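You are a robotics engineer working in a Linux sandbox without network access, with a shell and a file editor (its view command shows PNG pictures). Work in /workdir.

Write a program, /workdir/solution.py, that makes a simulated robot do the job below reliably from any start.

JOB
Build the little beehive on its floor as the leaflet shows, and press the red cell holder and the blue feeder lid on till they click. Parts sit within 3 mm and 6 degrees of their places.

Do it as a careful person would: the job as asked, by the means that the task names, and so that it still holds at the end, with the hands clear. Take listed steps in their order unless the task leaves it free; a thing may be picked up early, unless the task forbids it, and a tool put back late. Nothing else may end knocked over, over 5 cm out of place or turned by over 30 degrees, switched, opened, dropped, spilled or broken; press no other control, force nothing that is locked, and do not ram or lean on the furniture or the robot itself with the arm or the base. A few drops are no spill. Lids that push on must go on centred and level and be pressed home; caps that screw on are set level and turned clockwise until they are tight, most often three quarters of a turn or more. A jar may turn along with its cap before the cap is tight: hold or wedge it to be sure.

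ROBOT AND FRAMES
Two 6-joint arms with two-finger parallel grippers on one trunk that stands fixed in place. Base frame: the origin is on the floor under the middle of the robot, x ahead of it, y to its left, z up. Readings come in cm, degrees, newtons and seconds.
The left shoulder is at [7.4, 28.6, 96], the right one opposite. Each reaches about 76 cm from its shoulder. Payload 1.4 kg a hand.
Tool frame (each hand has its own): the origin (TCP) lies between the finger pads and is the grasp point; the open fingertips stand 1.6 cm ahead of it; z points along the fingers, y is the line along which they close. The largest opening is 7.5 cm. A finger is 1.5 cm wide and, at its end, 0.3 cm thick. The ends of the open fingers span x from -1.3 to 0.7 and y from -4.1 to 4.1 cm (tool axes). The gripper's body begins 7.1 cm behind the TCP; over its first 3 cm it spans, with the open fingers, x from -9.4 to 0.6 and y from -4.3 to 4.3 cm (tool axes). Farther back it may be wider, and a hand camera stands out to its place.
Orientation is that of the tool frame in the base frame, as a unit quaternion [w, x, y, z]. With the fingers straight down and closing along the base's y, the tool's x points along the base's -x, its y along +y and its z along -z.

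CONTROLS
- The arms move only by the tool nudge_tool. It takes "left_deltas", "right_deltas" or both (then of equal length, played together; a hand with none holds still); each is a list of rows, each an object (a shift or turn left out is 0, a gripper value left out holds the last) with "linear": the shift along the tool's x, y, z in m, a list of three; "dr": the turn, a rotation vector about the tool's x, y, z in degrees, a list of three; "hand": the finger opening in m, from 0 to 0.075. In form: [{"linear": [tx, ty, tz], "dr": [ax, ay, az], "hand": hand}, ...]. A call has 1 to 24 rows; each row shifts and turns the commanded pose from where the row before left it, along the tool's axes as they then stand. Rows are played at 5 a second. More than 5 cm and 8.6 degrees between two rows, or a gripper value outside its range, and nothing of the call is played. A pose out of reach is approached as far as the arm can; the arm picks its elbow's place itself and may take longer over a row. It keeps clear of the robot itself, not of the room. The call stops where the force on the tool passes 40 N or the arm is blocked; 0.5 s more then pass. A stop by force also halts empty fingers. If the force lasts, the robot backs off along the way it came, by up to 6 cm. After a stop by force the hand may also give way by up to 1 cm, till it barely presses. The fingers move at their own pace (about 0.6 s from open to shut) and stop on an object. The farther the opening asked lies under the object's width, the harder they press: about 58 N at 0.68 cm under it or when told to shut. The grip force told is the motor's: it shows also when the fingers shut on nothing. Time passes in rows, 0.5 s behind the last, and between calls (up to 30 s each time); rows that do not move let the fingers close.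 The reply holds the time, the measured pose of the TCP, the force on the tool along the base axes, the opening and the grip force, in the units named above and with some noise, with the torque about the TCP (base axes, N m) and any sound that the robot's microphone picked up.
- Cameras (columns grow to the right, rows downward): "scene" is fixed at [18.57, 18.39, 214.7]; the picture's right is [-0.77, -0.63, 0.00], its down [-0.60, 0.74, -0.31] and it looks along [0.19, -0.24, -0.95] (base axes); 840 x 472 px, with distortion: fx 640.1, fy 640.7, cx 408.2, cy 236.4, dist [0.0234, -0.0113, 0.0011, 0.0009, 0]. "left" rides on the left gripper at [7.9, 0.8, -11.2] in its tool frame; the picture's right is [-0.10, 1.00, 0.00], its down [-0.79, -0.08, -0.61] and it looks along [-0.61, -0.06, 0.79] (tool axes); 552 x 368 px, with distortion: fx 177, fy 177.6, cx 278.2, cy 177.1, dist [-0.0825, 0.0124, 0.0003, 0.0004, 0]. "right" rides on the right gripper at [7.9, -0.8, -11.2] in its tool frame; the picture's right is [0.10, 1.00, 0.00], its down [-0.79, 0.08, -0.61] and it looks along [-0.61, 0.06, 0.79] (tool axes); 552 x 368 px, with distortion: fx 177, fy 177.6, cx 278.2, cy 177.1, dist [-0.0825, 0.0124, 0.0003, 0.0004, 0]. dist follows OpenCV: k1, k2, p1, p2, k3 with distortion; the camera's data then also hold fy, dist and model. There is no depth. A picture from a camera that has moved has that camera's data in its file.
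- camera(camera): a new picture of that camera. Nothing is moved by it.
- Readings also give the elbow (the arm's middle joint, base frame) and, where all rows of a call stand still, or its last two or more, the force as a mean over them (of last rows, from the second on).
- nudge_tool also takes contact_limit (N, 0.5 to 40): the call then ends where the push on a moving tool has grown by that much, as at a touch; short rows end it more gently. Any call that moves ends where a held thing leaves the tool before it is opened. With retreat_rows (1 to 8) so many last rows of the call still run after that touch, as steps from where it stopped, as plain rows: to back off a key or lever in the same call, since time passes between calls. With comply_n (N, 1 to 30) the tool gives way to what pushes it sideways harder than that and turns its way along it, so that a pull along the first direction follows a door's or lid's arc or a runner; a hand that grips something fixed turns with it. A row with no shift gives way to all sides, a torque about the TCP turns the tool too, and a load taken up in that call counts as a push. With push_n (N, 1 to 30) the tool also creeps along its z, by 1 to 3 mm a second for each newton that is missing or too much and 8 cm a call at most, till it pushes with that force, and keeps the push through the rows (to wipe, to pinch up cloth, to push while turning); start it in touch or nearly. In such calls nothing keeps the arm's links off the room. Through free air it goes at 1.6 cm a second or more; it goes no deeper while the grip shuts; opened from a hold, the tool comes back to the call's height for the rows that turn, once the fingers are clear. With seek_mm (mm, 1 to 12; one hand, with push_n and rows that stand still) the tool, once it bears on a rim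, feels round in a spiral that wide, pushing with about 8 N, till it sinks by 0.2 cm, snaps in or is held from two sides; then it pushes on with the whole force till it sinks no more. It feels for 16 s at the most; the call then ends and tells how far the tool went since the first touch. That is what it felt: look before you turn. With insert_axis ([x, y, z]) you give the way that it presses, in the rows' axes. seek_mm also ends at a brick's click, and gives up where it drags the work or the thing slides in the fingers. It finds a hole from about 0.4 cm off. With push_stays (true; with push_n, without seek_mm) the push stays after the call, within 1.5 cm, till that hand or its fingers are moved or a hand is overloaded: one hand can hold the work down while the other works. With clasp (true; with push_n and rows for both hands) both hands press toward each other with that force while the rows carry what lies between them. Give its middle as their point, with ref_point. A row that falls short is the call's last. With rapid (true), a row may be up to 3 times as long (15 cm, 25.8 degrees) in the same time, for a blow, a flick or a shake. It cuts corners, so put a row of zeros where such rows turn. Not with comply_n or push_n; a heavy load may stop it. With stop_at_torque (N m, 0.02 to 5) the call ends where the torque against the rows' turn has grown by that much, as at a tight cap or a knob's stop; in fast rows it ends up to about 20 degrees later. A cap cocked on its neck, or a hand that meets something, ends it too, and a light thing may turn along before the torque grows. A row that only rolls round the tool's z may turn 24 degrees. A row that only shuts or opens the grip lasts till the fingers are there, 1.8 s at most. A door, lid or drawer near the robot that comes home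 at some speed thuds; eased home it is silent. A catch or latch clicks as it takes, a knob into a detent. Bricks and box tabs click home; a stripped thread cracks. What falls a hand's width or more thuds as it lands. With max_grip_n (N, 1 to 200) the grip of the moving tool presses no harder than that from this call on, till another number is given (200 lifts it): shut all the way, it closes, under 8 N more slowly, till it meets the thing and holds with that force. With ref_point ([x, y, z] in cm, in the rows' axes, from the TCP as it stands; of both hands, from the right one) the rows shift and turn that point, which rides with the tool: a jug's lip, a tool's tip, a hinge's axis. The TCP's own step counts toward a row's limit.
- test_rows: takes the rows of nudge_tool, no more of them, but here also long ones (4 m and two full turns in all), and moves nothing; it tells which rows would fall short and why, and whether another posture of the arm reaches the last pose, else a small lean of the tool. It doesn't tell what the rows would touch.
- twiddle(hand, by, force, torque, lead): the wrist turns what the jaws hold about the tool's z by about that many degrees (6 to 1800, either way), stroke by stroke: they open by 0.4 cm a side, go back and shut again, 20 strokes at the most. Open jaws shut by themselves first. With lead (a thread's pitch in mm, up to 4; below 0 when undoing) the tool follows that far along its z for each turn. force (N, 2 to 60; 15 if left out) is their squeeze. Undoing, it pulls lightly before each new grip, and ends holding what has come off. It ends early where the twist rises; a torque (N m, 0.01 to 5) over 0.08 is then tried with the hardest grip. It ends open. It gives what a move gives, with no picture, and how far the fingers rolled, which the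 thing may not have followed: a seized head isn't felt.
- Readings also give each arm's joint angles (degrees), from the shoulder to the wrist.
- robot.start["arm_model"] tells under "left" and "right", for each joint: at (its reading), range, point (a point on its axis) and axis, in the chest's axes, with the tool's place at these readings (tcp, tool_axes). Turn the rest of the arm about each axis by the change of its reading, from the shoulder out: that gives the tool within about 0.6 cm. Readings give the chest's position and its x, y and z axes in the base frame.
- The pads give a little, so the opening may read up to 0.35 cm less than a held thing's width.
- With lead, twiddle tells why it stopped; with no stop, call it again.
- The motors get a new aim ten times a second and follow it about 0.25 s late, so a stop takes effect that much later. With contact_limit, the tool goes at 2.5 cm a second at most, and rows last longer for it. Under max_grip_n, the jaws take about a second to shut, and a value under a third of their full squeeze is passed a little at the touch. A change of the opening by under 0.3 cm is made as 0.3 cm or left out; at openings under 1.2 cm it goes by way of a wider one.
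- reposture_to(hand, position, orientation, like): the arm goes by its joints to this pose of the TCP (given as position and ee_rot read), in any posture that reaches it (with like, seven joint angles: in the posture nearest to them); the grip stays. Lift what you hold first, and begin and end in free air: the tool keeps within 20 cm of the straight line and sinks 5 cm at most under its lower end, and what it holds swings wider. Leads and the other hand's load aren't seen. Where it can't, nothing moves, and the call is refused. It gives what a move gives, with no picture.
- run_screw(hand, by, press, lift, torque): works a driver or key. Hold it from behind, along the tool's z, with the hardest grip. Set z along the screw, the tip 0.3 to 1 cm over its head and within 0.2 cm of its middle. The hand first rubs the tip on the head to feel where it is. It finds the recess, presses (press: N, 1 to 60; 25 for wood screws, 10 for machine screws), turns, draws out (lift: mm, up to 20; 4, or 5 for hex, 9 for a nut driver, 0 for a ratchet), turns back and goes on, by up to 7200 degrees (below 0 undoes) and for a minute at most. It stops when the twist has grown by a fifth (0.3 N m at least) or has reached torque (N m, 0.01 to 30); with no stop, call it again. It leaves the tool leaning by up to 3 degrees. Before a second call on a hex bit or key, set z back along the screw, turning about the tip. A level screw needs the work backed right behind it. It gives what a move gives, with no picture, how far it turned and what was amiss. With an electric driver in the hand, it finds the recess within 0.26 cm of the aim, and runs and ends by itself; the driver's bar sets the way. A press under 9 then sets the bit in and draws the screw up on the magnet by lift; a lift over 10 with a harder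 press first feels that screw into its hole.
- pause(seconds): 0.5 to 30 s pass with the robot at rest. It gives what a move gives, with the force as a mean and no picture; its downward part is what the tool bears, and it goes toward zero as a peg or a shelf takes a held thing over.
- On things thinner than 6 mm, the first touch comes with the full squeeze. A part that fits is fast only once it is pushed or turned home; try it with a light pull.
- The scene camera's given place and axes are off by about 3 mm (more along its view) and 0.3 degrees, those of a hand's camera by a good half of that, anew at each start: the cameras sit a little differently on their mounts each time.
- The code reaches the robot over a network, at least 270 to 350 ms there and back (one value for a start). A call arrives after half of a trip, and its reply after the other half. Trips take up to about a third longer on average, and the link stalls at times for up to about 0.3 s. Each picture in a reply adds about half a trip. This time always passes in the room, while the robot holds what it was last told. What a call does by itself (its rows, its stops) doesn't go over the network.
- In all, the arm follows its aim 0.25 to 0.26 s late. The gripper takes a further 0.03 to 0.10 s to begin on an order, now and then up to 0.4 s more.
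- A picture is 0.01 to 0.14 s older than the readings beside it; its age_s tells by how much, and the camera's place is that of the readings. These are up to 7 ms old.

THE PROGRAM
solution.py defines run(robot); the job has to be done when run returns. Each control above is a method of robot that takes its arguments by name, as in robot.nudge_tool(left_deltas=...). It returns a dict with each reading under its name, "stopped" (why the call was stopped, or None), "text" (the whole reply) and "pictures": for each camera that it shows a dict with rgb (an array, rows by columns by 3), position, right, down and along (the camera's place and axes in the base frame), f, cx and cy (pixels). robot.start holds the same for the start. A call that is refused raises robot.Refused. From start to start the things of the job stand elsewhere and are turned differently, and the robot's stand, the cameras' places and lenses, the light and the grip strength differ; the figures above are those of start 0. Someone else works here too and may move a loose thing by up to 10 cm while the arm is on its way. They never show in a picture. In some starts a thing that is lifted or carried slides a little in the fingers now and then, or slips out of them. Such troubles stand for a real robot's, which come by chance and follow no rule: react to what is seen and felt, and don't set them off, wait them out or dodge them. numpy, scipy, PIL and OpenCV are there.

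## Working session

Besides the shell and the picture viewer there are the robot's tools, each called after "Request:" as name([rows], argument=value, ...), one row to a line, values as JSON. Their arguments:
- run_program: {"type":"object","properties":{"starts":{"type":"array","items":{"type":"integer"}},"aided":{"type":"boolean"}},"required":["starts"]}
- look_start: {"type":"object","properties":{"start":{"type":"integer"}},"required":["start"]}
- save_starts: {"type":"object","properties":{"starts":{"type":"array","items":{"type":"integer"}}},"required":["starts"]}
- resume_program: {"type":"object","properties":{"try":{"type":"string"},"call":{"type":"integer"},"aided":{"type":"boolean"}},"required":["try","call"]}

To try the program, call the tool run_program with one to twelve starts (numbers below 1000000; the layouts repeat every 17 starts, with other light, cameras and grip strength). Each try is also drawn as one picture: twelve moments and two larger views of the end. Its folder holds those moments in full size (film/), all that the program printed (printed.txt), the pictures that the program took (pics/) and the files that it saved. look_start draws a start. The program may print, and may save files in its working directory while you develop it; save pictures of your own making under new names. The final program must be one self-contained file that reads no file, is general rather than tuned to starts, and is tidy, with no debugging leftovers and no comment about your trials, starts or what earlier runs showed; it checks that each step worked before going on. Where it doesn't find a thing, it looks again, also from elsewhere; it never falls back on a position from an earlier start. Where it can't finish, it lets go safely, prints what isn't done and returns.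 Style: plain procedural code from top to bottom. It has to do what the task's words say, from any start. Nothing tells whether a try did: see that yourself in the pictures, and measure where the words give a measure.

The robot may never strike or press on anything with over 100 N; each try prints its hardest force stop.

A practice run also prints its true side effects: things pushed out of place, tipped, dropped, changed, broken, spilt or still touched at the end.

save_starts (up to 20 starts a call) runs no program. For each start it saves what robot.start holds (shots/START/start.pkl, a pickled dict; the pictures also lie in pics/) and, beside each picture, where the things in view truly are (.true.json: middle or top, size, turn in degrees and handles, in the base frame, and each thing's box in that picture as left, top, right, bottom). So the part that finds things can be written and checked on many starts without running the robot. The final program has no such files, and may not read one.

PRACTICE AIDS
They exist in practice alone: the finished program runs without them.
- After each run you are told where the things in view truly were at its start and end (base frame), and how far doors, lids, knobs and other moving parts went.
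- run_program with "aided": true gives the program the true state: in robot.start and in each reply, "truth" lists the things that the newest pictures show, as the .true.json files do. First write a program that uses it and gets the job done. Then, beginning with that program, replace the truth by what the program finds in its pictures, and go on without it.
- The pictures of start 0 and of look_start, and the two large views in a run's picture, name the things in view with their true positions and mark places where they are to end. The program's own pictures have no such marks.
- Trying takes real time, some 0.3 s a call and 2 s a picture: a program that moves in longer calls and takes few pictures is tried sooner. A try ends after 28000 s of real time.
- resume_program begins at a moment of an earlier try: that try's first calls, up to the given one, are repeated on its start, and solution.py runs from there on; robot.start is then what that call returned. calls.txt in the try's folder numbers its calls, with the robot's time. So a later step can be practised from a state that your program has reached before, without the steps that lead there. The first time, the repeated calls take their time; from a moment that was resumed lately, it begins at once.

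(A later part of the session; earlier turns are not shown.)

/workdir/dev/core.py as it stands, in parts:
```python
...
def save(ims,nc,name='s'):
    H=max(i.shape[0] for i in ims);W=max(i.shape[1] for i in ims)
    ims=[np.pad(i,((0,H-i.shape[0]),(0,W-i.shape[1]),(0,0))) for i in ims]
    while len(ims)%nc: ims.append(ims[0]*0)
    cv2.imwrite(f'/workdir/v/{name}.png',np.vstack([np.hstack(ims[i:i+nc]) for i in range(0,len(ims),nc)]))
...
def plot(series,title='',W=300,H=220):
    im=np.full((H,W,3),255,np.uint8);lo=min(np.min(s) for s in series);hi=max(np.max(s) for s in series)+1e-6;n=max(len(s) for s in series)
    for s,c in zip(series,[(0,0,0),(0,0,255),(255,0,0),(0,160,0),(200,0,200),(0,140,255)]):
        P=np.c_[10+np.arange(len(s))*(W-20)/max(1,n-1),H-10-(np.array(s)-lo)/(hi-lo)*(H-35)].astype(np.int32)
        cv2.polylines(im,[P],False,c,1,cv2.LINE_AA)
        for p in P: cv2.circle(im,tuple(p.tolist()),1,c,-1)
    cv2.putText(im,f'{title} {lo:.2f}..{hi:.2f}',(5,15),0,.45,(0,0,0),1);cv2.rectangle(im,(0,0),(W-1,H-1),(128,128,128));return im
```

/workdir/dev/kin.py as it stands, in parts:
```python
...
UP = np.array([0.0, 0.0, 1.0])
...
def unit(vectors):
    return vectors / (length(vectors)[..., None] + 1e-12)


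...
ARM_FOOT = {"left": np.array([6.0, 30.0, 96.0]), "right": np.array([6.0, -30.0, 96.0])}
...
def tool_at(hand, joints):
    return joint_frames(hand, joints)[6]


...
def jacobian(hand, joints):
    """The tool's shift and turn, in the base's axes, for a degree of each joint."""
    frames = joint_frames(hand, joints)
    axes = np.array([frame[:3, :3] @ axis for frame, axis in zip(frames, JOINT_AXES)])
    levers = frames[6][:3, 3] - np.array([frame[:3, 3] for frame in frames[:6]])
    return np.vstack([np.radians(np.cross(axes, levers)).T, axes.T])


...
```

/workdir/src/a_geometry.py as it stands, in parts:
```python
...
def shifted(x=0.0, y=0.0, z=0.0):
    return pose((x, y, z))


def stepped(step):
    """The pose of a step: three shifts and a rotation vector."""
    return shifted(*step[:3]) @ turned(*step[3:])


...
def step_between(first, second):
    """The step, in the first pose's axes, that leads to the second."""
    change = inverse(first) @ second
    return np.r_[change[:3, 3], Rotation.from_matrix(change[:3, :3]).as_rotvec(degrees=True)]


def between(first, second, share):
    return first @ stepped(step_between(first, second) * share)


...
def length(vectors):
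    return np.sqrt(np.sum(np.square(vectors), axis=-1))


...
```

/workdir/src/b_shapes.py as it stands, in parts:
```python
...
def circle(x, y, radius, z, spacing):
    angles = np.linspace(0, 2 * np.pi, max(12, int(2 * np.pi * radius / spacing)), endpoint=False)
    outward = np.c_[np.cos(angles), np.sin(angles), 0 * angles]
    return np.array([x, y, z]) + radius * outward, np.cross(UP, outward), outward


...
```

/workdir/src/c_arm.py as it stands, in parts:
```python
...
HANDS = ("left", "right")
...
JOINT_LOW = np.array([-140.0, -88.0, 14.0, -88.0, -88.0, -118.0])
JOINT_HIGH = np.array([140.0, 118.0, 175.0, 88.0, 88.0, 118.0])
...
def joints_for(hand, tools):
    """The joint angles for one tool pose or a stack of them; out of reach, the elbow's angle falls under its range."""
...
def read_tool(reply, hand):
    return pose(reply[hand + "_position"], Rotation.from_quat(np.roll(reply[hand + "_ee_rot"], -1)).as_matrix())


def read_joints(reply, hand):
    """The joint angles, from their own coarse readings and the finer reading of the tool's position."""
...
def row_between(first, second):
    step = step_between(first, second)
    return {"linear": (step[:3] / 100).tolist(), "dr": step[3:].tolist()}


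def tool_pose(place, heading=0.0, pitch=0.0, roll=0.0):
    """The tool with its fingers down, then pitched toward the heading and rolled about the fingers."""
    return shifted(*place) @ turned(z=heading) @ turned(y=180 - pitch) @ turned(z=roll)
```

View /workdir/v/s.png

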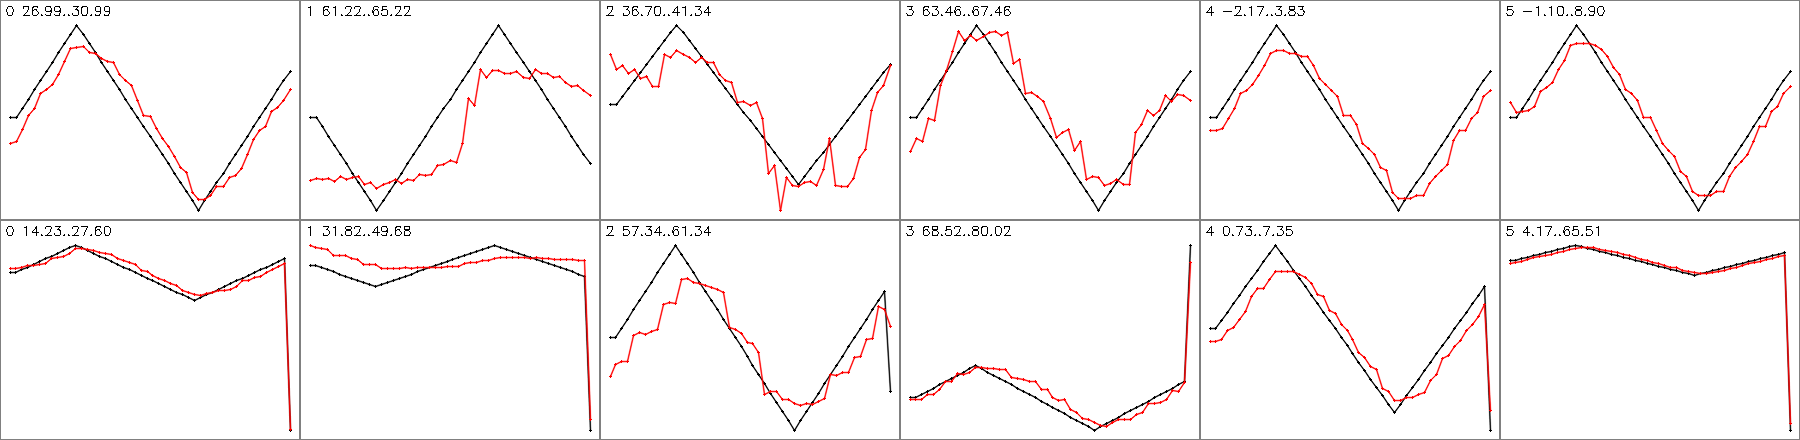

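```bash
cd /workdir; cat > dev/t.py <<'EOF'
from core import *
fr=pickle.load(open('runs/006_start3/fr.pkl','rb'))
ims=[]
def cyl(q):
    T=tool_at('right',q);p=T[:3,3]-ARM_FOOT['right'];return [np.hypot(*p[:2]),p[2],q[1]+q[2]+q[3]]
for k,(a,b) in enumerate(((1,48),(48,95))):
    c=np.array([cyl(f[1]) for f in fr[a:b]]);r=np.array([cyl(f[2]) for f in fr[a:b]]);F=np.array([f[3] for f in fr[a:b]])
    for j in range(3): ims.append(plot([c[:,j],r[:,j]],'r z pitch'.split()[j],400,260))
    ims.append(plot(list(F.T),'F',400,260))
save(ims,4)
EOF
python dev/t.py 2>&1 | tail -3
```

```text
(no output)
```

View /workdir/v/s.png

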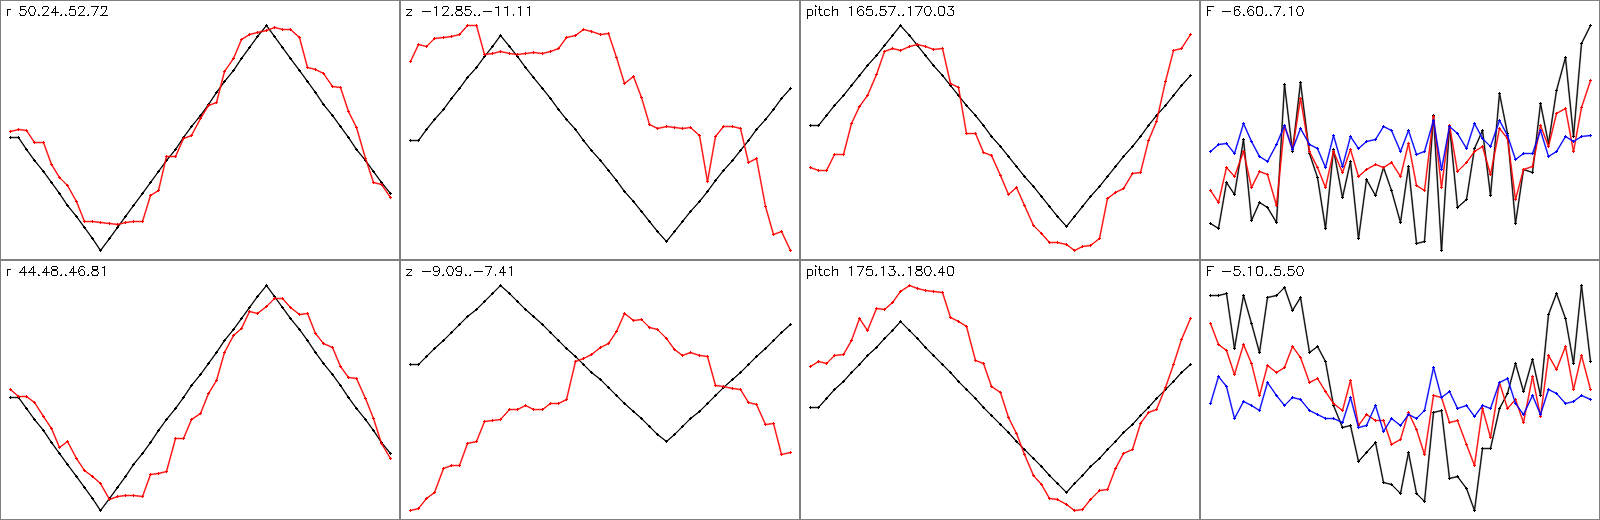

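```bash
cd /workdir; cat > dev/e5.py <<'EOF'
import pickle
np.set_printoptions(precision=2,suppress=True,linewidth=150)
def run(robot):
    C={h:read_tool(robot.start,h) for h in HANDS};fr=[]
    def go(h,B,hand=None,tag='',sp=3,**kw):
        q0,q1=joints_for(h,C[h]),joints_for(h,B)
        if (q1<JOINT_LOW).any() or (q1>JOINT_HIGH).any(): print('no ik',h,B[:3,3],q1);return
        s=step_between(C[h],B);n=int(max(1,np.ceil(max(length(s[:3])/sp,length(s[3:])/6))))
        P=[between(C[h],B,i/n) for i in range(n+1)];rows=[row_between(a,b) for a,b in zip(P,P[1:])]
        if hand is not None: rows[0]['hand']=hand/100;rows+=[{},{},{}]
        while rows:
            r=robot.nudge_tool(**{h+'_deltas':rows[:24]},**kw);rows=rows[24:]
            if r['stopped']: print(tag,r['stopped'])
        C[h]=B;fr.append((tag,h,B,r))
        return r
    def raw(tag,rows,**kw):
        r=robot.nudge_tool(right_deltas=rows,**kw);fr.append((tag,'right',C['right'],r))
        print(tag,r['right_position'],r['right_contact_force'],r['stopped'],round(r['t'],1));return r
    h='right'
    go('left',tool_pose([30,35,100]))
    for k,B in enumerate([tool_pose([45,-14,88],20,0),tool_pose([43,-4,88],30,15),tool_pose([51,-5,84],25,25),tool_pose([30,-15,86],-30,0)]):
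        go(h,shifted(z=8)@B,0,tag=f'up{k}')
        go(h,shifted(z=2)@B,tag=f'down{k}')
        for i in range(14): go(h,shifted(z=-.2)@C[h],tag=f'down{k}')
        for i in range(3): go(h,C[h],tag=f'down{k}')
        for i in range(2): fr.append((f'down{k}',h,C[h],robot.pause(seconds=1)))
        go(h,shifted(z=8)@B,tag=f'up{k}');r=go(h,B,tag=f'loop{k}')
        for d in ([0,0,0],[.3,0,0],[.3,.3,0],[0,0,0]):
            G=shifted(*d)@B
            for i in range(4):
                R=tool_at(h,read_joints(r,h));e=step_between(R,G);r=go(h,C[h]@stepped(.8*e),tag=f'loop{k}');fr[-1]+=(G,)
    B=tool_pose([51,-19.5,80],10,0)
    go(h,shifted(z=10)@B);go(h,B,tag='B')
    dn=lambda z:{'linear':[0,0,z/100]}
    raw('touch',[dn(.5)]*12,contact_limit=4)
    raw('still',[{},{}]);raw('up',[dn(-1)]*3);raw('still',[{},{}])
    raw('down',[dn(1)]*2)
    r=raw('push5',[{}]*8,push_n=5);print(r['text'][-400:]);raw('still',[{},{}]);raw('up',[dn(-1)]*3)
    raw('down',[dn(1)]*2)
    r=raw('push15',[{}]*8,push_n=15);raw('still',[{},{}]);raw('up',[dn(-1)]*3)
    raw('down',[dn(1)]*2)
    r=raw('seek',[{}]*2,push_n=10,seek_mm=3);print(r['text']);raw('still',[{},{}]);raw('up',[dn(-1)]*3)
    raw('down',[dn(1)]*3);raw('down',[dn(.5)]);raw('down',[dn(.5)]);raw('down',[dn(.5)]);raw('down',[dn(.5)]);raw('down',[dn(.5)]);raw('up',[dn(-1)]*6)
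    print(robot.test_rows(right_deltas=[{'linear':[0,0,.01]}])['text'])
    print(robot.test_rows(right_deltas=[{'linear':[-.5,0,0]}]))
    pickle.dump(fr,open('fr.pkl','wb'))
EOF
cat src/a_geometry.py src/c_arm.py dev/e5.py > solution.py; python - <<'EOF'
import json
for t in json.load(open('/workdir/shots/3/pics/000_scene.true.json'))['things']: print(t['name'],t['centre'],t['size'],t['yaw'])
EOF
```

```text
hive floor [49.0, -6.6, 75.9] [17.8, 16.0, 3.9] -100.0
floor grille [27.0, 2.4, 74.8] [9.6, 6.6, 1.6] 169.0
entrance block [37.0, 2.1, 74.8] [6.8, 1.2, 1.6] -94.0
brood box [50.5, -31.7, 78.9] [17.8, 13.0, 9.8] 74.0
comb frame [31.7, -20.5, 79.0] [1.6, 12.0, 7.6] -85.0
comb frame [32.0, -23.9, 79.0] [1.6, 12.0, 7.6] -85.0
comb frame [32.6, -30.7, 79.0] [1.6, 12.0, 7.6] -85.0
comb frame [32.9, -34.0, 79.0] [1.6, 12.0, 7.6] -85.0
dummy board [32.3, -27.3, 79.0] [1.6, 12.0, 7.6] -85.0
crown board [31.6, 17.7, 75.2] [17.8, 13.0, 2.4] -92.0
feeder dish [24.4, -8.9, 75.5] [6.0, 6.0, 3.0] -137.0
feeder cup [51.7, 10.5, 74.9] [2.5, 2.5, 1.9] -137.0
hive roof [50.4, 25.4, 77.9] [20.0, 15.2, 7.8] -1.0
queen cell holder [32.1, -9.6, 75.0] [2.8, 2.8, 2.0] 164.0
feeder lid [32.4, 35.4, 74.9] [6.0, 6.0, 1.8] 58.0
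frame stand [32.3, -27.3, 78.1] [17.0, 12.6, 8.2] -85.0
```

```bash
cd /workdir; sed -i 's/B=tool_pose(\[51,-19.5,80\],10,0)/B=tool_pose([37.5,-11,79],0,0)/' dev/e5.py; cat src/a_geometry.py src/c_arm.py dev/e5.py > solution.py
```

```text
(no output)
```

Request:
run_program(starts=[3,20], aided=true)

```text
start 3: the program ran to its end; ended at 233 s after 182 calls; force stops 0; side effects: none; picture: runs/007_start3/film.png
truly, at the start (base frame, cm): hive floor middle [49.0, -6.6, 75.9], turned -100.0 degrees; floor grille middle [27.0, 2.4, 74.8], turned 169.0 degrees; entrance block middle [37.0, 2.1, 74.8], turned -94.0 degrees; brood box middle [50.5, -31.7, 78.9], turned 74.0 degrees; comb frame middle [31.7, -20.5, 79.0], turned -85.0 degrees; comb frame middle [32.0, -23.9, 79.0], turned -85.0 degrees; comb frame middle [32.6, -30.7, 79.0], turned -85.0 degrees; comb frame middle [32.9, -34.0, 79.0], turned -85.0 degrees; dummy board middle [32.3, -27.3, 79.0], turned -85.0 degrees; crown board middle [31.6, 17.7, 75.2], turned -92.0 degrees; feeder dish middle [24.4, -8.9, 75.5], turned -137.0 degrees; feeder cup middle [51.7, 10.5, 74.9], turned -137.0 degrees; hive roof middle [50.4, 25.4, 77.9], turned -1.0 degrees; queen cell holder middle [32.1, -9.6, 75.0], turned 164.0 degrees; feeder lid middle [32.4, 35.4, 74.9], turned 58.0 degrees; frame stand middle [32.3, -27.3, 78.1], turned -85.0 degrees
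truly, at the end (base frame, cm): hive floor middle [49.1, -6.6, 75.9], turned -100.0 degrees; floor grille middle [27.0, 2.4, 74.8], turned 169.0 degrees; entrance block middle [37.0, 2.1, 74.8], turned -94.0 degrees; brood box middle [50.5, -31.7, 78.9], turned 74.0 degrees; comb frame middle [31.7, -20.5, 79.0], turned -85.0 degrees; comb frame middle [32.0, -23.9, 79.0], turned -85.0 degrees; comb frame middle [32.6, -30.7, 79.0], turned -85.0 degrees; comb frame middle [32.9, -34.0, 79.0], turned -85.0 degrees; dummy board middle [32.3, -27.3, 79.0], turned -85.0 degrees; crown board middle [31.6, 17.7, 75.2], turned -92.0 degrees; feeder dish middle [24.4, -8.9, 75.5], turned -137.0 degrees; feeder cup middle [51.7, 10.5, 74.9], turned -137.0 degrees; hive roof middle [50.4, 25.4, 77.9], turned -1.0 degrees; queen cell holder middle [32.1, -9.6, 75.0], turned 164.0 degrees; feeder lid middle [32.4, 35.4, 74.9], turned 58.0 degrees; frame stand middle [32.3, -27.3, 78.1], turned -85.0 degrees
w 1 (row 1: the arm can't take that pose from this posture; short by 36.8 cm and 0.0 degrees; no clear posture reaches the last pose from here)", 'right hand would fall short': "row 1 (row 1: the arm can't take that pose from this posture; short by 36.8 cm and 0.0 degrees; no clear posture reaches the last pose from here)", 'truth': [{'name': 'hive floor', 'centre': [49.1, -6.6, 75.9], 'size': [17.8, 16.0, 3.9], 'yaw': -100.0, 'tilt': 0, 'foot_top_z': [74.0, 77.9]}, {'name': 'floor grille', 'centre': [27.0, 2.4, 74.8], 'size': [9.6, 6.6, 1.6], 'yaw': 169.0, 'tilt': 0, 'foot_top_z': [74.0, 75.6]}, {'name': 'entrance block', 'centre': [37.0, 2.1, 74.8], 'size': [6.8, 1.2, 1.6], 'yaw': -94.0, 'tilt': 0, 'foot_top_z': [74.0, 75.5]}, {'name': 'brood box', 'centre': [50.5, -31.7, 78.9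], 'size': [17.8, 13.0, 9.8], 'yaw': 74.0, 'tilt': 0, 'foot_top_z': [74.0, 83.7]}, {'name': 'comb frame', 'centre': [31.7, -20.5, 79.0], 'size': [1.6, 12.0, 7.6], 'yaw': -85.0, 'tilt': 0, 'foot_top_z': [75.2, 82.8]}, {'name': 'comb frame', 'centre': [32.0, -23.9, 79.0], 'size': [1.6, 12.0, 7.6], 'yaw': -85.0, 'tilt': 0, 'foot_top_z': [75.2, 82.8]}, {'name': 'comb frame', 'centre': [32.6, -30.7, 79.0], 'size': [1.6, 12.0, 7.6], 'yaw': -85.0, 'tilt': 0, 'foot_top_z': [75.2, 82.8]}, {'name': 'comb frame', 'centre': [32.9, -34.0, 79.0], 'size': [1.6, 12.0, 7.6], 'yaw': -85.0, 'tilt': 0, 'foot_top_z': [75.2, 82.8]}, {'name': 'dummy board', 'centre': [32.3, -27.3, 79.0], 'size': [1.6, 12.0, 7.6], 'yaw': -85.0, 'tilt': 0, 'foot_top_z': [75.2, 82.8]}, {'name': 'crown board', 'centre': [31.6, 17.7, 75.2], 'size': [17.8, 13.0, 2.4], 'yaw': -92.0, 'tilt': 0, 'foot_top_z': [74.0, 76.4]}, {'name': 'feeder dish', 'centre': [24.4, -8.9, 75.5], 'size': [6.0, 6.0, 3.0], 'yaw': -137.0, 'tilt': 0, 'foot_top_z': [74.0, 77.0]}, {'name': 'feeder cup', 'centre': [51.7, 10.5, 74.9], 'size': [2.5, 2.5, 1.9], 'yaw': -137.0, 'tilt': 0, 'foot_top_z': [74.0, 75.9]}, {'name': 'hive roof', 'centre': [50.4, 25.4, 77.9], 'size': [20.0, 15.2, 7.8], 'yaw': -1.0, 'tilt': 0, 'foot_top_z': [74.0, 81.8]}, {'name': 'queen cell holder', 'centre': [32.1, -9.6, 75.0], 'size': [2.8, 2.8, 2.0], 'yaw': 164.0, 'tilt': 0, 'foot_top_z': [74.0, 76.0]}, {'name': 'feeder lid', 'centre': [32.4, 35.4, 74.9], 'size': [6.0, 6.0, 1.8], 'yaw': 58.0, 'tilt': 0, 'foot_top_z': [74.0, 75.8]}, {'name': 'frame stand', 'centre': [32.3, -27.3, 78.1], 'size': [17.0, 12.6, 8.2], 'yaw': -85.0, 'tilt': 0, 'foot_top_z': [74.0, 82.2]}], 'pictures': {}}

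start 20: the program ran to its end; ended at 237 s after 182 calls; force stops 0; side effects: none; picture: runs/007_start20/film.png
truly, at the start (base frame, cm): hive floor middle [49.0, -6.6, 75.9], turned -100.0 degrees; floor grille middle [27.0, 2.4, 74.8], turned 169.0 degrees; entrance block middle [37.0, 2.1, 74.8], turned -94.0 degrees; brood box middle [50.5, -31.7, 78.9], turned 74.0 degrees; comb frame middle [31.7, -20.5, 79.0], turned -85.0 degrees; comb frame middle [32.0, -23.9, 79.0], turned -85.0 degrees; comb frame middle [32.6, -30.7, 79.0], turned -85.0 degrees; comb frame middle [32.9, -34.0, 79.0], turned -85.0 degrees; dummy board middle [32.3, -27.3, 79.0], turned -85.0 degrees; crown board middle [31.6, 17.7, 75.2], turned -92.0 degrees; feeder dish middle [24.4, -8.9, 75.5], turned -137.0 degrees; feeder cup middle [51.7, 10.5, 74.9], turned -137.0 degrees; hive roof middle [50.4, 25.4, 77.9], turned -1.0 degrees; queen cell holder middle [32.1, -9.6, 75.0], turned 164.0 degrees; feeder lid middle [32.4, 35.4, 74.9], turned 58.0 degrees; frame stand middle [32.3, -27.3, 78.1], turned -85.0 degrees
truly, at the end (base frame, cm): hive floor middle [49.0, -6.6, 75.9], turned -100.0 degrees; floor grille middle [27.0, 2.4, 74.8], turned 169.0 degrees; entrance block middle [37.0, 2.1, 74.8], turned -94.0 degrees; brood box middle [50.5, -31.7, 78.9], turned 74.0 degrees; comb frame middle [31.7, -20.5, 79.0], turned -85.0 degrees; comb frame middle [32.0, -23.9, 79.0], turned -85.0 degrees; comb frame middle [32.6, -30.7, 79.0], turned -85.0 degrees; comb frame middle [32.9, -34.0, 79.0], turned -85.0 degrees; dummy board middle [32.3, -27.3, 79.0], turned -85.0 degrees; crown board middle [31.6, 17.7, 75.2], turned -92.0 degrees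; feeder dish middle [24.4, -8.9, 75.5], turned -137.0 degrees; feeder cup middle [51.7, 10.5, 74.9], turned -137.0 degrees; hive roof middle [50.4, 25.4, 77.9], turned -1.0 degrees; queen cell holder middle [32.1, -9.6, 75.0], turned 164.0 degrees; feeder lid middle [32.4, 35.4, 74.9], turned 58.0 degrees; frame stand middle [32.3, -27.3, 78.1], turned -85.0 degrees
w 1 (row 1: the arm can't take that pose from this posture; short by 36.5 cm and 0.0 degrees; no clear posture reaches the last pose from here)", 'right hand would fall short': "row 1 (row 1: the arm can't take that pose from this posture; short by 36.5 cm and 0.0 degrees; no clear posture reaches the last pose from here)", 'truth': [{'name': 'hive floor', 'centre': [49.0, -6.6, 75.9], 'size': [17.8, 16.0, 3.9], 'yaw': -100.0, 'tilt': 0, 'foot_top_z': [74.0, 77.9]}, {'name': 'floor grille', 'centre': [27.0, 2.4, 74.8], 'size': [9.6, 6.6, 1.6], 'yaw': 169.0, 'tilt': 0, 'foot_top_z': [74.0, 75.6]}, {'name': 'entrance block', 'centre': [37.0, 2.1, 74.8], 'size': [6.8, 1.2, 1.6], 'yaw': -94.0, 'tilt': 0, 'foot_top_z': [74.0, 75.5]}, {'name': 'brood box', 'centre': [50.5, -31.7, 78.9], 'size': [17.8, 13.0, 9.8], 'yaw': 74.0, 'tilt': 0, 'foot_top_z': [74.0, 83.7]}, {'name': 'comb frame', 'centre': [31.7, -20.5, 79.0], 'size': [1.6, 12.0, 7.6], 'yaw': -85.0, 'tilt': 0, 'foot_top_z': [75.2, 82.8]}, {'name': 'comb frame', 'centre': [32.0, -23.9, 79.0], 'size': [1.6, 12.0, 7.6], 'yaw': -85.0, 'tilt': 0, 'foot_top_z': [75.2, 82.8]}, {'name': 'comb frame', 'centre': [32.6, -30.7, 79.0], 'size': [1.6, 12.0, 7.6], 'yaw': -85.0, 'tilt': 0, 'foot_top_z': [75.2, 82.8]}, {'name': 'comb frame', 'centre': [32.9, -34.0, 79.0], 'size': [1.6, 12.0, 7.6], 'yaw': -85.0, 'tilt': 0, 'foot_top_z': [75.2, 82.8]}, {'name': 'dummy board',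 'centre': [32.3, -27.3, 79.0], 'size': [1.6, 12.0, 7.6], 'yaw': -85.0, 'tilt': 0, 'foot_top_z': [75.2, 82.8]}, {'name': 'crown board', 'centre': [31.6, 17.7, 75.2], 'size': [17.8, 13.0, 2.4], 'yaw': -92.0, 'tilt': 0, 'foot_top_z': [74.0, 76.4]}, {'name': 'feeder dish', 'centre': [24.4, -8.9, 75.5], 'size': [6.0, 6.0, 3.0], 'yaw': -137.0, 'tilt': 0, 'foot_top_z': [74.0, 77.0]}, {'name': 'feeder cup', 'centre': [51.7, 10.5, 74.9], 'size': [2.5, 2.5, 1.9], 'yaw': -137.0, 'tilt': 0, 'foot_top_z': [74.0, 75.9]}, {'name': 'hive roof', 'centre': [50.4, 25.4, 77.9], 'size': [20.0, 15.2, 7.8], 'yaw': -1.0, 'tilt': 0, 'foot_top_z': [74.0, 81.8]}, {'name': 'queen cell holder', 'centre': [32.1, -9.6, 75.0], 'size': [2.8, 2.8, 2.0], 'yaw': 164.0, 'tilt': 0, 'foot_top_z': [74.0, 76.0]}, {'name': 'feeder lid', 'centre': [32.4, 35.4, 74.9], 'size': [6.0, 6.0, 1.8], 'yaw': 58.0, 'tilt': 0, 'foot_top_z': [74.0, 75.8]}, {'name': 'frame stand', 'centre': [32.3, -27.3, 78.1], 'size': [17.0, 12.6, 8.2], 'yaw': -85.0, 'tilt': 0, 'foot_top_z': [74.0, 82.2]}], 'pictures': {}}
```

```bash
ls /workdir/runs
```

```text
002_start0
003_start3
004_start3
005_start8
006_start3
007_start20
007_start3
```

```bash
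cd /workdir; ls -l --time-style=full-iso runs/007_start*/calls.txt runs/007_start*/fr.pkl | cut -c24-; cut -c1-900 runs/007_start3/printed.txt | head -48; cat > dev/t.py <<'EOF'
from core import *
ims=[]
def cyl(T,B):
    p=T[:3,3]-B[:3,3];d=unit((B[:3,3]-ARM_FOOT['right'])*[1,1,0]);return [p@d,p@np.cross(UP,d),p[2]]
for s in (3,20):
  fr=pickle.load(open(f'runs/007_start{s}/fr.pkl','rb'))
  for k in range(4):
    X=[f for f in fr if f[0]==f'down{k}'];B=X[0][2]
    r=np.array([cyl(tool_at('right',read_joints(f[3],'right')),B) for f in X]);c=np.array([cyl(f[2],B) for f in X])
    ims.append(plot([c[:,2],r[:,2]],f'z{k}'));ims.append(plot([r[:,0],r[:,1]],'r,t'))
    X=[f for f in fr if f[0]==f'loop{k}' and len(f)>4]
    r=np.array([cyl(tool_at('right',read_joints(f[3],'right')),f[4]) for f in X]);ims.append(plot(list(r.T),'loop r,t,z'))
save(ims,6)
EOF
python dev/t.py
```

```text
t   3944 1970-01-01 00:00:00.000000000 +0000 runs/007_start20/calls.txt
t 778127 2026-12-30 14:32:17.785262694 +0000 runs/007_start20/fr.pkl
t   3944 1970-01-01 00:00:00.000000000 +0000 runs/007_start3/calls.txt
t 778154 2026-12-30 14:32:19.877262783 +0000 runs/007_start3/fr.pkl
no ik right [ 45. -14.  96.] [22.09 50.59 36.42 92.99  0.    2.09]
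no ik right [ 45. -14.  96.] [22.09 50.59 36.42 92.99  0.    2.09]
touch [38.22, -10.9, 75.62] [0.1, -0.5, 1.3] stopped in row 11 (right hand): the force on the tool changed by as much as was asked; the commanded pose now lies on the row's line, as far along as the tool got 186.0
still [38.22, -10.9, 75.63] [0.1, -0.3, 1.1] None 187.2
up [37.5, -11.25, 77.47] [-0.4, -0.4, -1.1] None 188.7
still [37.35, -11.32, 77.5] [-0.2, -0.3, -2.2] None 189.9
down [38.2, -10.99, 77.29] [-0.7, 0.0, 0.5] None 191.2
push5 [38.7, -10.76, 75.65] [-0.8, -1.1, 5.3] None 193.6
8, -1.1, 5.3]
right_mean force: [-0.36, -0.5, 1.95]
right_wrist_torque: [0.0, -0.05, -0.03]
right_opening: 0.0
right_grasp_force: 39.7
right_joint angles: [27.4, 44.5, 0.0, 95.9, 37.2, 90.1, 28.2]
right_elbow: [24.2, -20.6, 114.8]
right joints allow a turn about the tool's z of: [90.0, -150.0]
chest position: [0.0, 0.01, 95.99]
chest axes: [[1.0, 0.0, 0.0001], [0.0, 1.0, 0.0], [-0.0001, 0.0, 1.0]]
still [38.69, -10.76, 75.64] [-1.6, 0.2, 4.9] None 194.8
up [37.78, -11.16, 75.98] [1.1, 0.6, -1.1] None 196.3
down [38.44, -10.86, 75.86] [0.3, -0.2, 1.9] None 197.5
push15 [38.67, -10.76, 75.47] [-3.3, -1.9, 16.2] None 199.9
still [38.65, -10.72, 75.47] [-3.9, -2.5, 14.9] None 201.1
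up [38.6, -10.7, 75.61] [-0.2, 0.3, 1.7] None 202.6
down [38.64, -10.73, 75.56] [-0.4, -1.2, 9.1] None 203.8
seek [38.58, -10.62, 75.56] [0.7, -1.6, 10.0] None 220.8
t: 220.8
left_position: [30.11, 35.28, 100.43]
left_ee_rot: [0.003, -0.002, 1.0, 0.003]
left_contact_force: [0.1, 0.6, -0.1]
left_mean force: [-0.02, -0.02, 0.02]
left_wrist_torque: [-0.01, 0.0, -0.02]
left_opening: 7.51
left_grasp_force: 0.1
left_joint angles: [-10.4, 3.7, 0.0, 95.2, 80.7, 90.2, -10.2]
left_elbow: [9.68, 30.71, 122.3]
right_position: [38.58, -10.62, 75.56]
right_ee_rot: [0.0, 0.004, 1.0, 0.003]
right_contact_force: [0.7, -1.6, 10.0]
right_mean force: [-2.14, -1.43, 9.66]
right_wrist_torque: [-0.04, -0.07, 0.06]
right_opening: 0.0
right_grasp_force: 40.0
right_joint angles: [27.5, 46.4, 0.0, 92.7, 40.7, 89.7, 27.9]
right_elbow: [24.7, -20.19, 114.21]
right joints allow a turn about the tool's z of: [90.0, -150.0]
the right tool went since the first touch: [-0.03, 0.0, -0.02]
chest position: [0.0, 0.01, 95.99]
```

View /workdir/v/s.png

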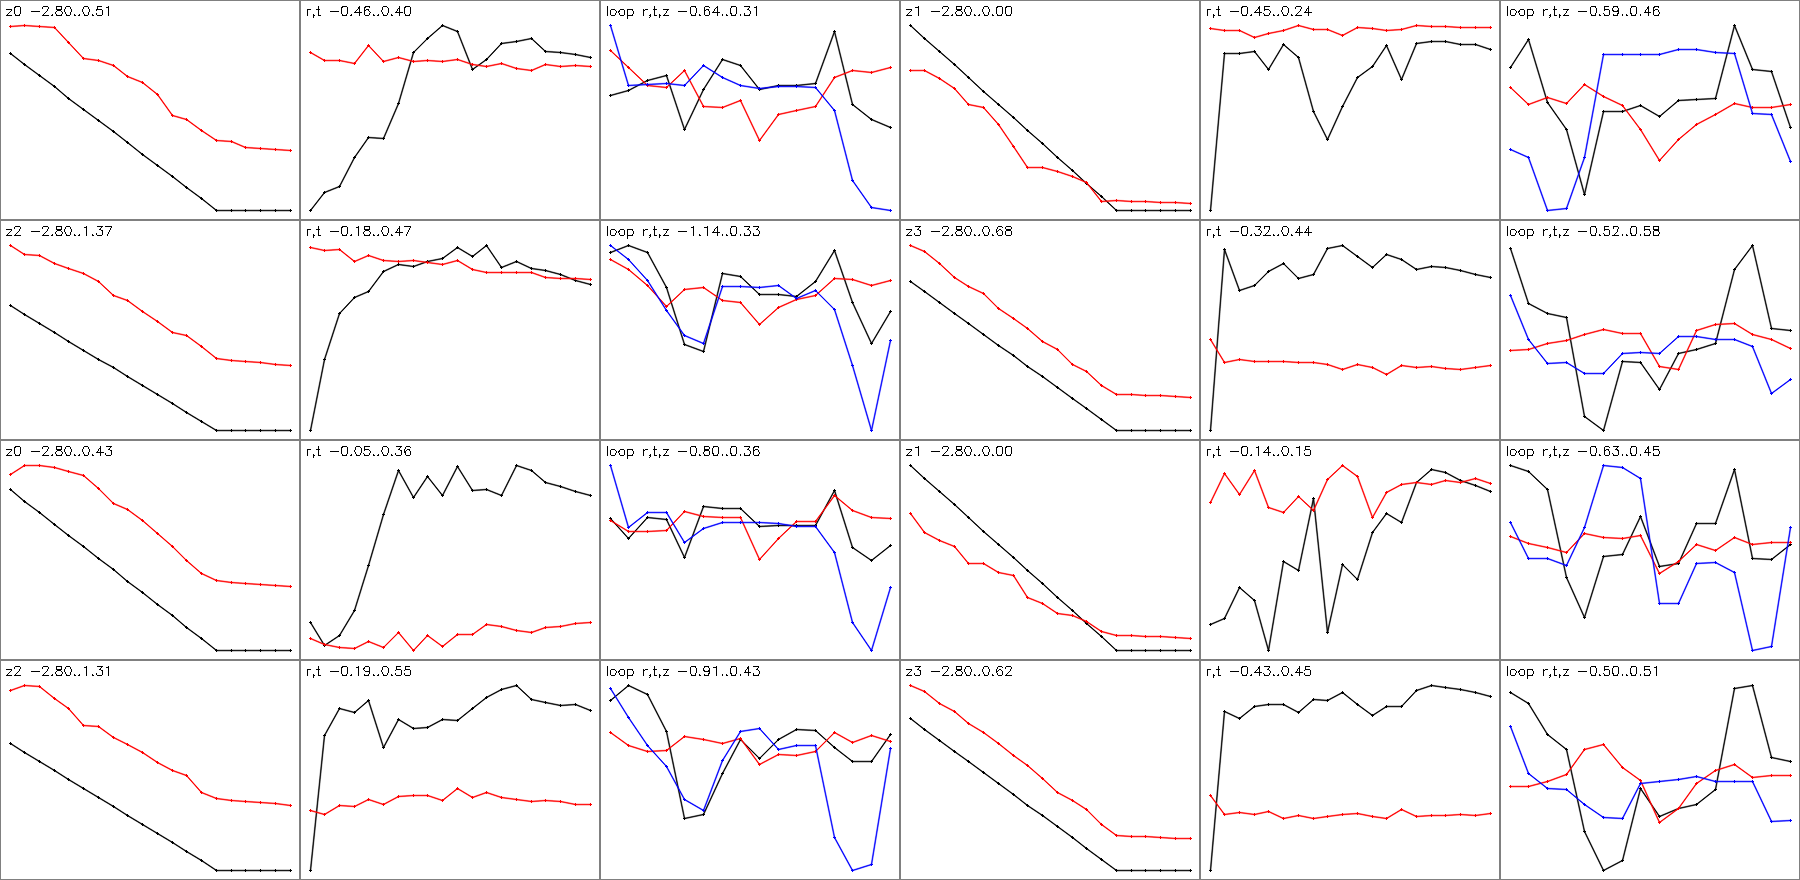

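```bash
cd /workdir; cat > dev/t.py <<'EOF'
from core import *
ims=[]
def scat(x,y,title,W=300,H=260):
    im=np.full((H,W,3),255,np.uint8)
    for a,b in zip(x,y): cv2.circle(im,(int(10+(a-x.min())/np.ptp(x)*(W-20)),int(H-10-(b-y.min())/np.ptp(y)*(H-45))),2,(0,0,200),-1)
    cv2.putText(im,f'{title} x {x.min():.2f}..{x.max():.2f}',(5,13),0,.45,(0,0,0),1);cv2.putText(im,f'y {y.min():.2f}..{y.max():.2f}',(5,28),0,.45,(0,0,0),1);return im
for s in (3,20):
  fr=[f for f in pickle.load(open(f'runs/007_start{s}/fr.pkl','rb')) if f[0][:2] in('up','do','lo') and f[0][-1].isdigit()]
  X=[];Y=[];Q=[]
  for f in fr:
    r=f[3];q=read_joints(r,'right');J=jacobian('right',q)
    tau=np.degrees(J[:3].T/100)@r['right_contact_force']+J[3:].T@r['right_wrist_torque']
    X.append(joints_for('right',f[2])-q);Y.append(tau);Q.append(q)
  X=np.array(X);Y=np.array(Y)
  for j in range(6):
    k=np.polyfit(X[:,j],Y[:,j],1);print(s,j,'K Nm/rad',round(-k[0]*57.3,1),'off',round(k[1],3),'res',np.std(Y[:,j]-np.polyval(k,X[:,j])).round(3))
    ims.append(scat(X[:,j],Y[:,j],str(j)))
  for k in range(4):
    I=[i for i,f in enumerate(fr) if f[0]==f'down{k}'];print(k,np.array(Q)[I[0]],np.array(Q)[I[14]]-np.array(Q)[I[0]],'lag',X[I[9:15]].mean(0),X[I[9:15]].std(0))
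save(ims,6)
EOF
python dev/t.py; tail -n +49 runs/007_start3/printed.txt | cut -c1-300
```

```text
3 0 K Nm/rad 18.7 off 0.017 res 0.228
3 1 K Nm/rad -2.1 off -0.225 res 0.481
3 2 K Nm/rad 46.7 off 0.371 res 0.512
3 3 K Nm/rad -21.4 off 0.245 res 0.565
3 4 K Nm/rad 0.5 off -0.04 res 0.092
3 5 K Nm/rad 3.2 off 0.006 res 0.043
0 [22.18 45.19 58.74 75.75 -0.39  3.2 ] [ 0.01  1.2   2.37 -4.64  0.09 -0.7 ] lag [-0.13  1.11  1.04 -0.75  0.31 -0.41] [0.02 0.06 0.23 0.1  0.01 0.  ]
1 [35.21 39.43 70.41 57.66  0.79  4.7 ] [ 0.01 -0.08  4.78 -6.94 -0.01  0.  ] lag [-0.11 -0.81  1.16 -0.93  0.52  0.23] [0.01 0.15 0.14 0.03 0.   0.  ]
2 [29.7  43.72 69.32 42.01  1.6   4.6 ] [-0.1   1.57  3.51 -6.38 -0.   -0.1 ] lag [-0.31  1.27  1.28 -1.2   0.22 -0.59] [0.02 0.07 0.12 0.05 0.01 0.  ]
3 [ 24.97  11.23 113.91  55.58   0.32  54.3 ] [-0.08  2.42  3.81 -7.93 -0.02 -0.01] lag [-0.18  0.78  0.89 -0.62 -0.3   0.42] [0.02 0.07 0.08 0.07 0.01 0.  ]
20 0 K Nm/rad 25.4 off 0.015 res 0.221
20 1 K Nm/rad -2.2 off -0.216 res 0.458
20 2 K Nm/rad 46.2 off 0.356 res 0.578
20 3 K Nm/rad -12.4 off 0.138 res 0.603
20 4 K Nm/rad -0.5 off -0.011 res 0.093
20 5 K Nm/rad 2.5 off -0.005 res 0.038
0 [21.79 45.95 57.82 75.38 -0.4   3.1 ] [ 0.09  0.48  3.25 -4.34  0.   -0.6 ] lag [ 0.21  1.    1.18 -0.83  0.39 -0.41] [0.02 0.07 0.16 0.11 0.01 0.  ]
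1 [35.   39.23 70.88 56.36  0.6   4.4 ] [ 0.1  -0.15  4.6  -5.77  0.2   0.1 ] lag [ 0.   -0.54  0.81 -0.67  0.52  0.43] [0.03 0.15 0.16 0.13 0.01 0.  ]
2 [29.22 43.9  69.39 41.89  1.49  4.4 ] [ 0.05  1.7   3.   -6.2   0.02 -0.  ] lag [ 0.03  1.12  1.44 -1.22  0.31 -0.51] [0.01 0.12 0.13 0.05 0.   0.04]
3 [ 24.88  11.02 114.26  55.34   0.61  54.01] [-0.05  2.67  3.45 -7.93 -0.07  0.18] lag [-0.15  0.94  0.73 -0.46 -0.58  0.52] [0.02 0.11 0.1  0.05 0.04 0.01]
chest axes: [[1.0, 0.0, 0.0002], [0.0, 1.0, 0.0], [-0.0002, 0.0, 1.0]]
still [38.58, -10.62, 75.56] [1.1, -1.5, 9.7] None 222.0
up [38.55, -10.69, 75.69] [1.4, 0.8, -0.6] None 223.4
down [38.58, -10.63, 75.59] [-0.7, -1.7, 7.9] None 224.9
down [38.58, -10.63, 75.54] [-2.1, -2.3, 11.3] None 225.9
down [38.56, -10.61, 75.51] [-0.9, -2.3, 12.5] None 226.9
down [38.56, -10.61, 75.49] [-2.8, -2.7, 14.4] None 228.0
down [38.56, -10.6, 75.47] [-5.1, -4.3, 17.9] None 229.0
down [38.56, -10.64, 75.45] [-4.7, -3.7, 19.8] None 230.0
up [38.73, -10.56, 76.31] [2.4, 0.7, -0.7] None 232.1
every row is in reach
{'stopped': None, 'text': "right hand would fall short: row 1 (row 1: the arm can't take that pose from this posture; short by 36.8 cm and 0.0 degrees; no clear posture reaches the last pose from here)", 'right hand would fall short': "row 1 (row 1: the arm can't take that pose from this posture; sh
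```

View /workdir/v/s.png

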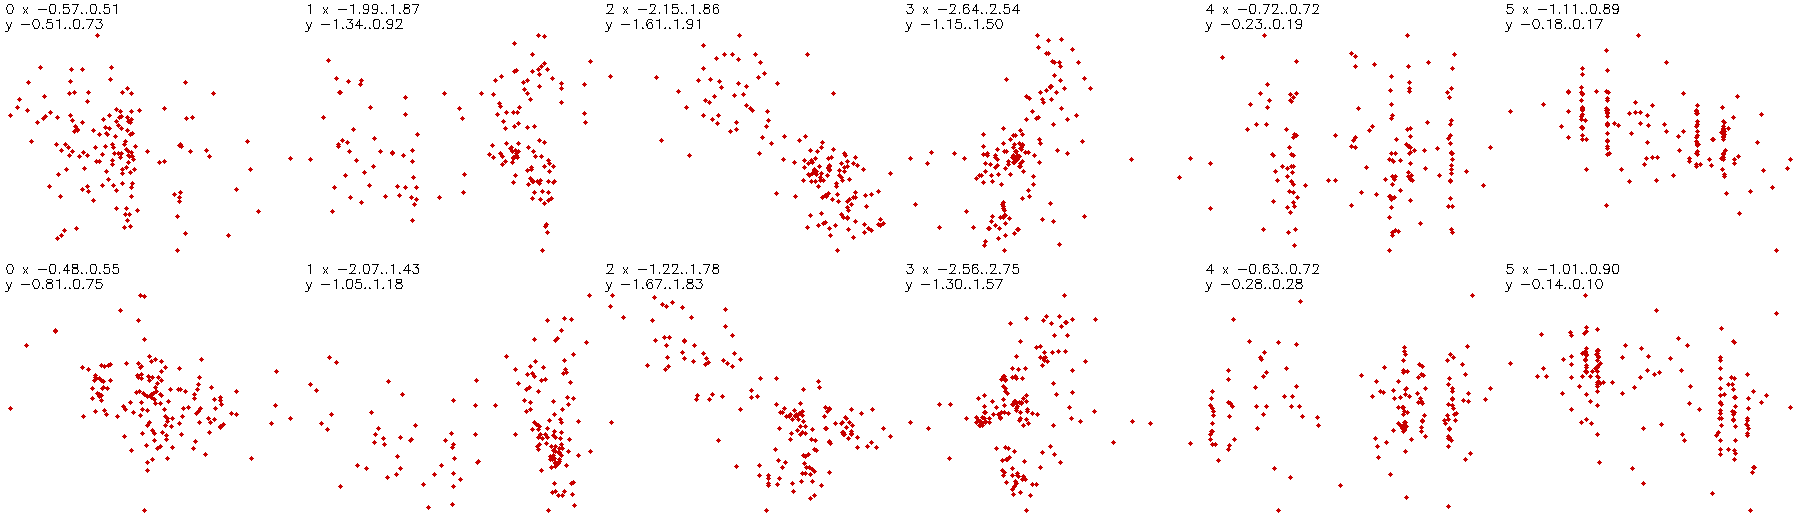

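```bash
cd /workdir; cat > dev/t.py <<'EOF'
from core import *
for s in (3,20):
  fr=pickle.load(open(f'runs/007_start{s}/fr.pkl','rb'))
  i0=[i for i,f in enumerate(fr) if f[0]=='B'][0]
  B=fr[i0][2]
  for f in fr[i0:]:
    r=f[3];q=read_joints(r,'right');J=jacobian('right',q)
    tau=np.degrees(J[:3].T/100)@r['right_contact_force']
    print(f[0][:5].ljust(5),q,np.array(r['right_position']),np.array(r['right_contact_force']),np.array(r['right_wrist_torque']),tau[:4])
  for z in (0,-3,-4,-5,-6,-7,-8,-9): print(z,joints_for('right',shifted(z=z)@B))
  break
EOF
python dev/t.py
```

```text
B     [27.46 39.46 93.48 47.01  0.12 28.2 ] [ 37.85 -11.14  80.04] [-0.4 -0.6  0.6] [ 0.02  0.02 -0.04] [-0.12 -0.11  0.12  0.17]
touch [27.51 44.56 95.9  38.32  0.09 28.2 ] [ 38.22 -10.9   75.62] [ 0.1 -0.5  1.3] [-0.01 -0.03  0.  ] [-0.18 -0.43 -0.16  0.08]
still [27.51 44.52 95.92 38.31  0.1  28.2 ] [ 38.22 -10.9   75.63] [ 0.1 -0.3  1.1] [-0.05  0.01  0.02] [-0.12 -0.38 -0.17  0.05]
up    [27.56 41.93 95.92 42.3   0.12 28.2 ] [ 37.5  -11.25  77.47] [-0.4 -0.4 -1.1] [-0.04 -0.01 -0.01] [-0.05  0.48  0.39  0.09]
still [27.57 41.92 95.92 42.7   0.11 28.2 ] [ 37.35 -11.32  77.5 ] [-0.2 -0.3 -2.2] [ 0.   -0.02  0.05] [-0.06  0.82  0.49 -0.01]
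down  [27.41 42.04 95.91 40.49  0.1  28.2 ] [ 38.2  -10.99  77.29] [-0.7  0.   0.5] [-0.02 -0.02 -0.02] [ 0.13 -0.06  0.15  0.17]
push5 [27.37 44.42 95.91 37.24  0.11 28.19] [ 38.7  -10.76  75.65] [-0.8 -1.1  5.3] [ 0.   -0.05 -0.03] [-0.21 -1.65 -0.45  0.45]
still [27.37 44.43 95.91 37.24  0.11 28.19] [ 38.69 -10.76  75.64] [-1.6  0.2  4.9] [ 0.   -0.1  -0.02] [ 0.37 -1.49 -0.33  0.46]
up    [27.48 44.1  95.94 39.84  0.11 28.19] [ 37.78 -11.16  75.98] [ 1.1  0.6 -1.1] [ 0.06 -0.08 -0.01] [-0.02  0.13 -0.31 -0.34]
down  [27.41 44.13 95.95 38.08  0.09 28.19] [ 38.44 -10.86  75.86] [ 0.3 -0.2  1.9] [-0.03  0.02 -0.01] [-0.12 -0.71 -0.4   0.02]
push1 [27.38 44.7  95.89 37.09  0.11 28.2 ] [ 38.67 -10.76  75.47] [-3.3 -1.9 16.2] [-0.02 -0.16  0.  ] [ 0.01 -5.03 -1.31  1.39]
still [27.4  44.75 95.81 37.18  0.   28.2 ] [ 38.65 -10.72  75.47] [-3.9 -2.5 14.9] [-0.05 -0.15  0.  ] [-0.06 -4.4  -0.76  1.55]
up    [27.48 44.52 95.84 37.42  0.01 28.2 ] [ 38.6  -10.7   75.61] [-0.2  0.3  1.7] [ 0.02 -0.04  0.02] [ 0.14 -0.6  -0.28  0.06]
down  [27.4  44.61 95.82 37.32  0.   28.2 ] [ 38.64 -10.73  75.56] [-0.4 -1.2  9.1] [-0.03 -0.02  0.01] [-0.31 -3.08 -1.22  0.49]
seek  [27.49 46.42 92.74 40.73 -0.3  27.9 ] [ 38.58 -10.62  75.56] [ 0.7 -1.6 10. ] [-0.04 -0.07  0.06] [-0.66 -3.56 -1.63  0.41]
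still [27.49 46.39 92.79 40.69 -0.3  27.9 ] [ 38.58 -10.62  75.56] [ 1.1 -1.5  9.7] [ 0.   -0.01  0.05] [-0.7  -3.53 -1.73  0.3 ]
up    [27.47 46.2  92.79 41.   -0.19 27.9 ] [ 38.55 -10.69  75.69] [ 1.4  0.8 -0.6] [ 0.04 -0.03  0.06] [-0.01 -0.11 -0.52 -0.41]
down  [27.54 46.38 92.71 40.82 -0.12 28.  ] [ 38.58 -10.63  75.59] [-0.7 -1.7  7.9] [ 0.01 -0.08  0.03] [-0.42 -2.54 -0.78  0.64]
down  [27.54 46.46 92.72 40.75 -0.12 28.  ] [ 38.58 -10.63  75.54] [-2.1 -2.3 11.3] [-0.02 -0.07 -0.02] [-0.34 -3.45 -0.76  1.14]
down  [27.56 46.5  92.72 40.72 -0.13 28.1 ] [ 38.56 -10.61  75.51] [-0.9 -2.3 12.5] [ 0.01 -0.01  0.03] [-0.57 -4.1  -1.37  0.93]
down  [27.58 46.52 92.72 40.7  -0.09 28.1 ] [ 38.56 -10.61  75.49] [-2.8 -2.7 14.4] [-0.02 -0.04  0.01] [-0.34 -4.4  -0.96  1.45]
down  [27.59 46.58 92.69 40.7  -0.1  28.1 ] [ 38.56 -10.6   75.47] [-5.1 -4.3 17.9] [ 0.01 -0.16 -0.06] [-0.41 -5.08 -0.46  2.26]
down  [27.52 46.61 92.69 40.69 -0.16 27.99] [ 38.56 -10.64  75.45] [-4.7 -3.7 19.8] [ 0.03 -0.1  -0.02] [-0.3  -5.89 -1.02  2.18]
up    [27.54 45.27 92.73 41.34 -0.12 28.  ] [ 38.73 -10.56  76.31] [ 2.4  0.7 -0.7] [0.04 0.   0.01] [-0.24 -0.23 -0.82 -0.62]
0 [27.89 40.28 94.8  44.92  0.   27.89]
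-3 [27.89 43.95 96.24 39.81  0.   27.89]
-4 [27.89 45.27 96.54 38.18  0.   27.89]
-5 [27.89 46.64 96.76 36.59  0.   27.89]
-6 [27.89 48.06 96.9  35.04  0.   27.89]
-7 [27.89 49.52 96.94 33.53  0.   27.89]
-8 [27.89 51.03 96.9  32.07  0.   27.89]
-9 [27.89 52.57 96.77 30.66  0.   27.89]
```

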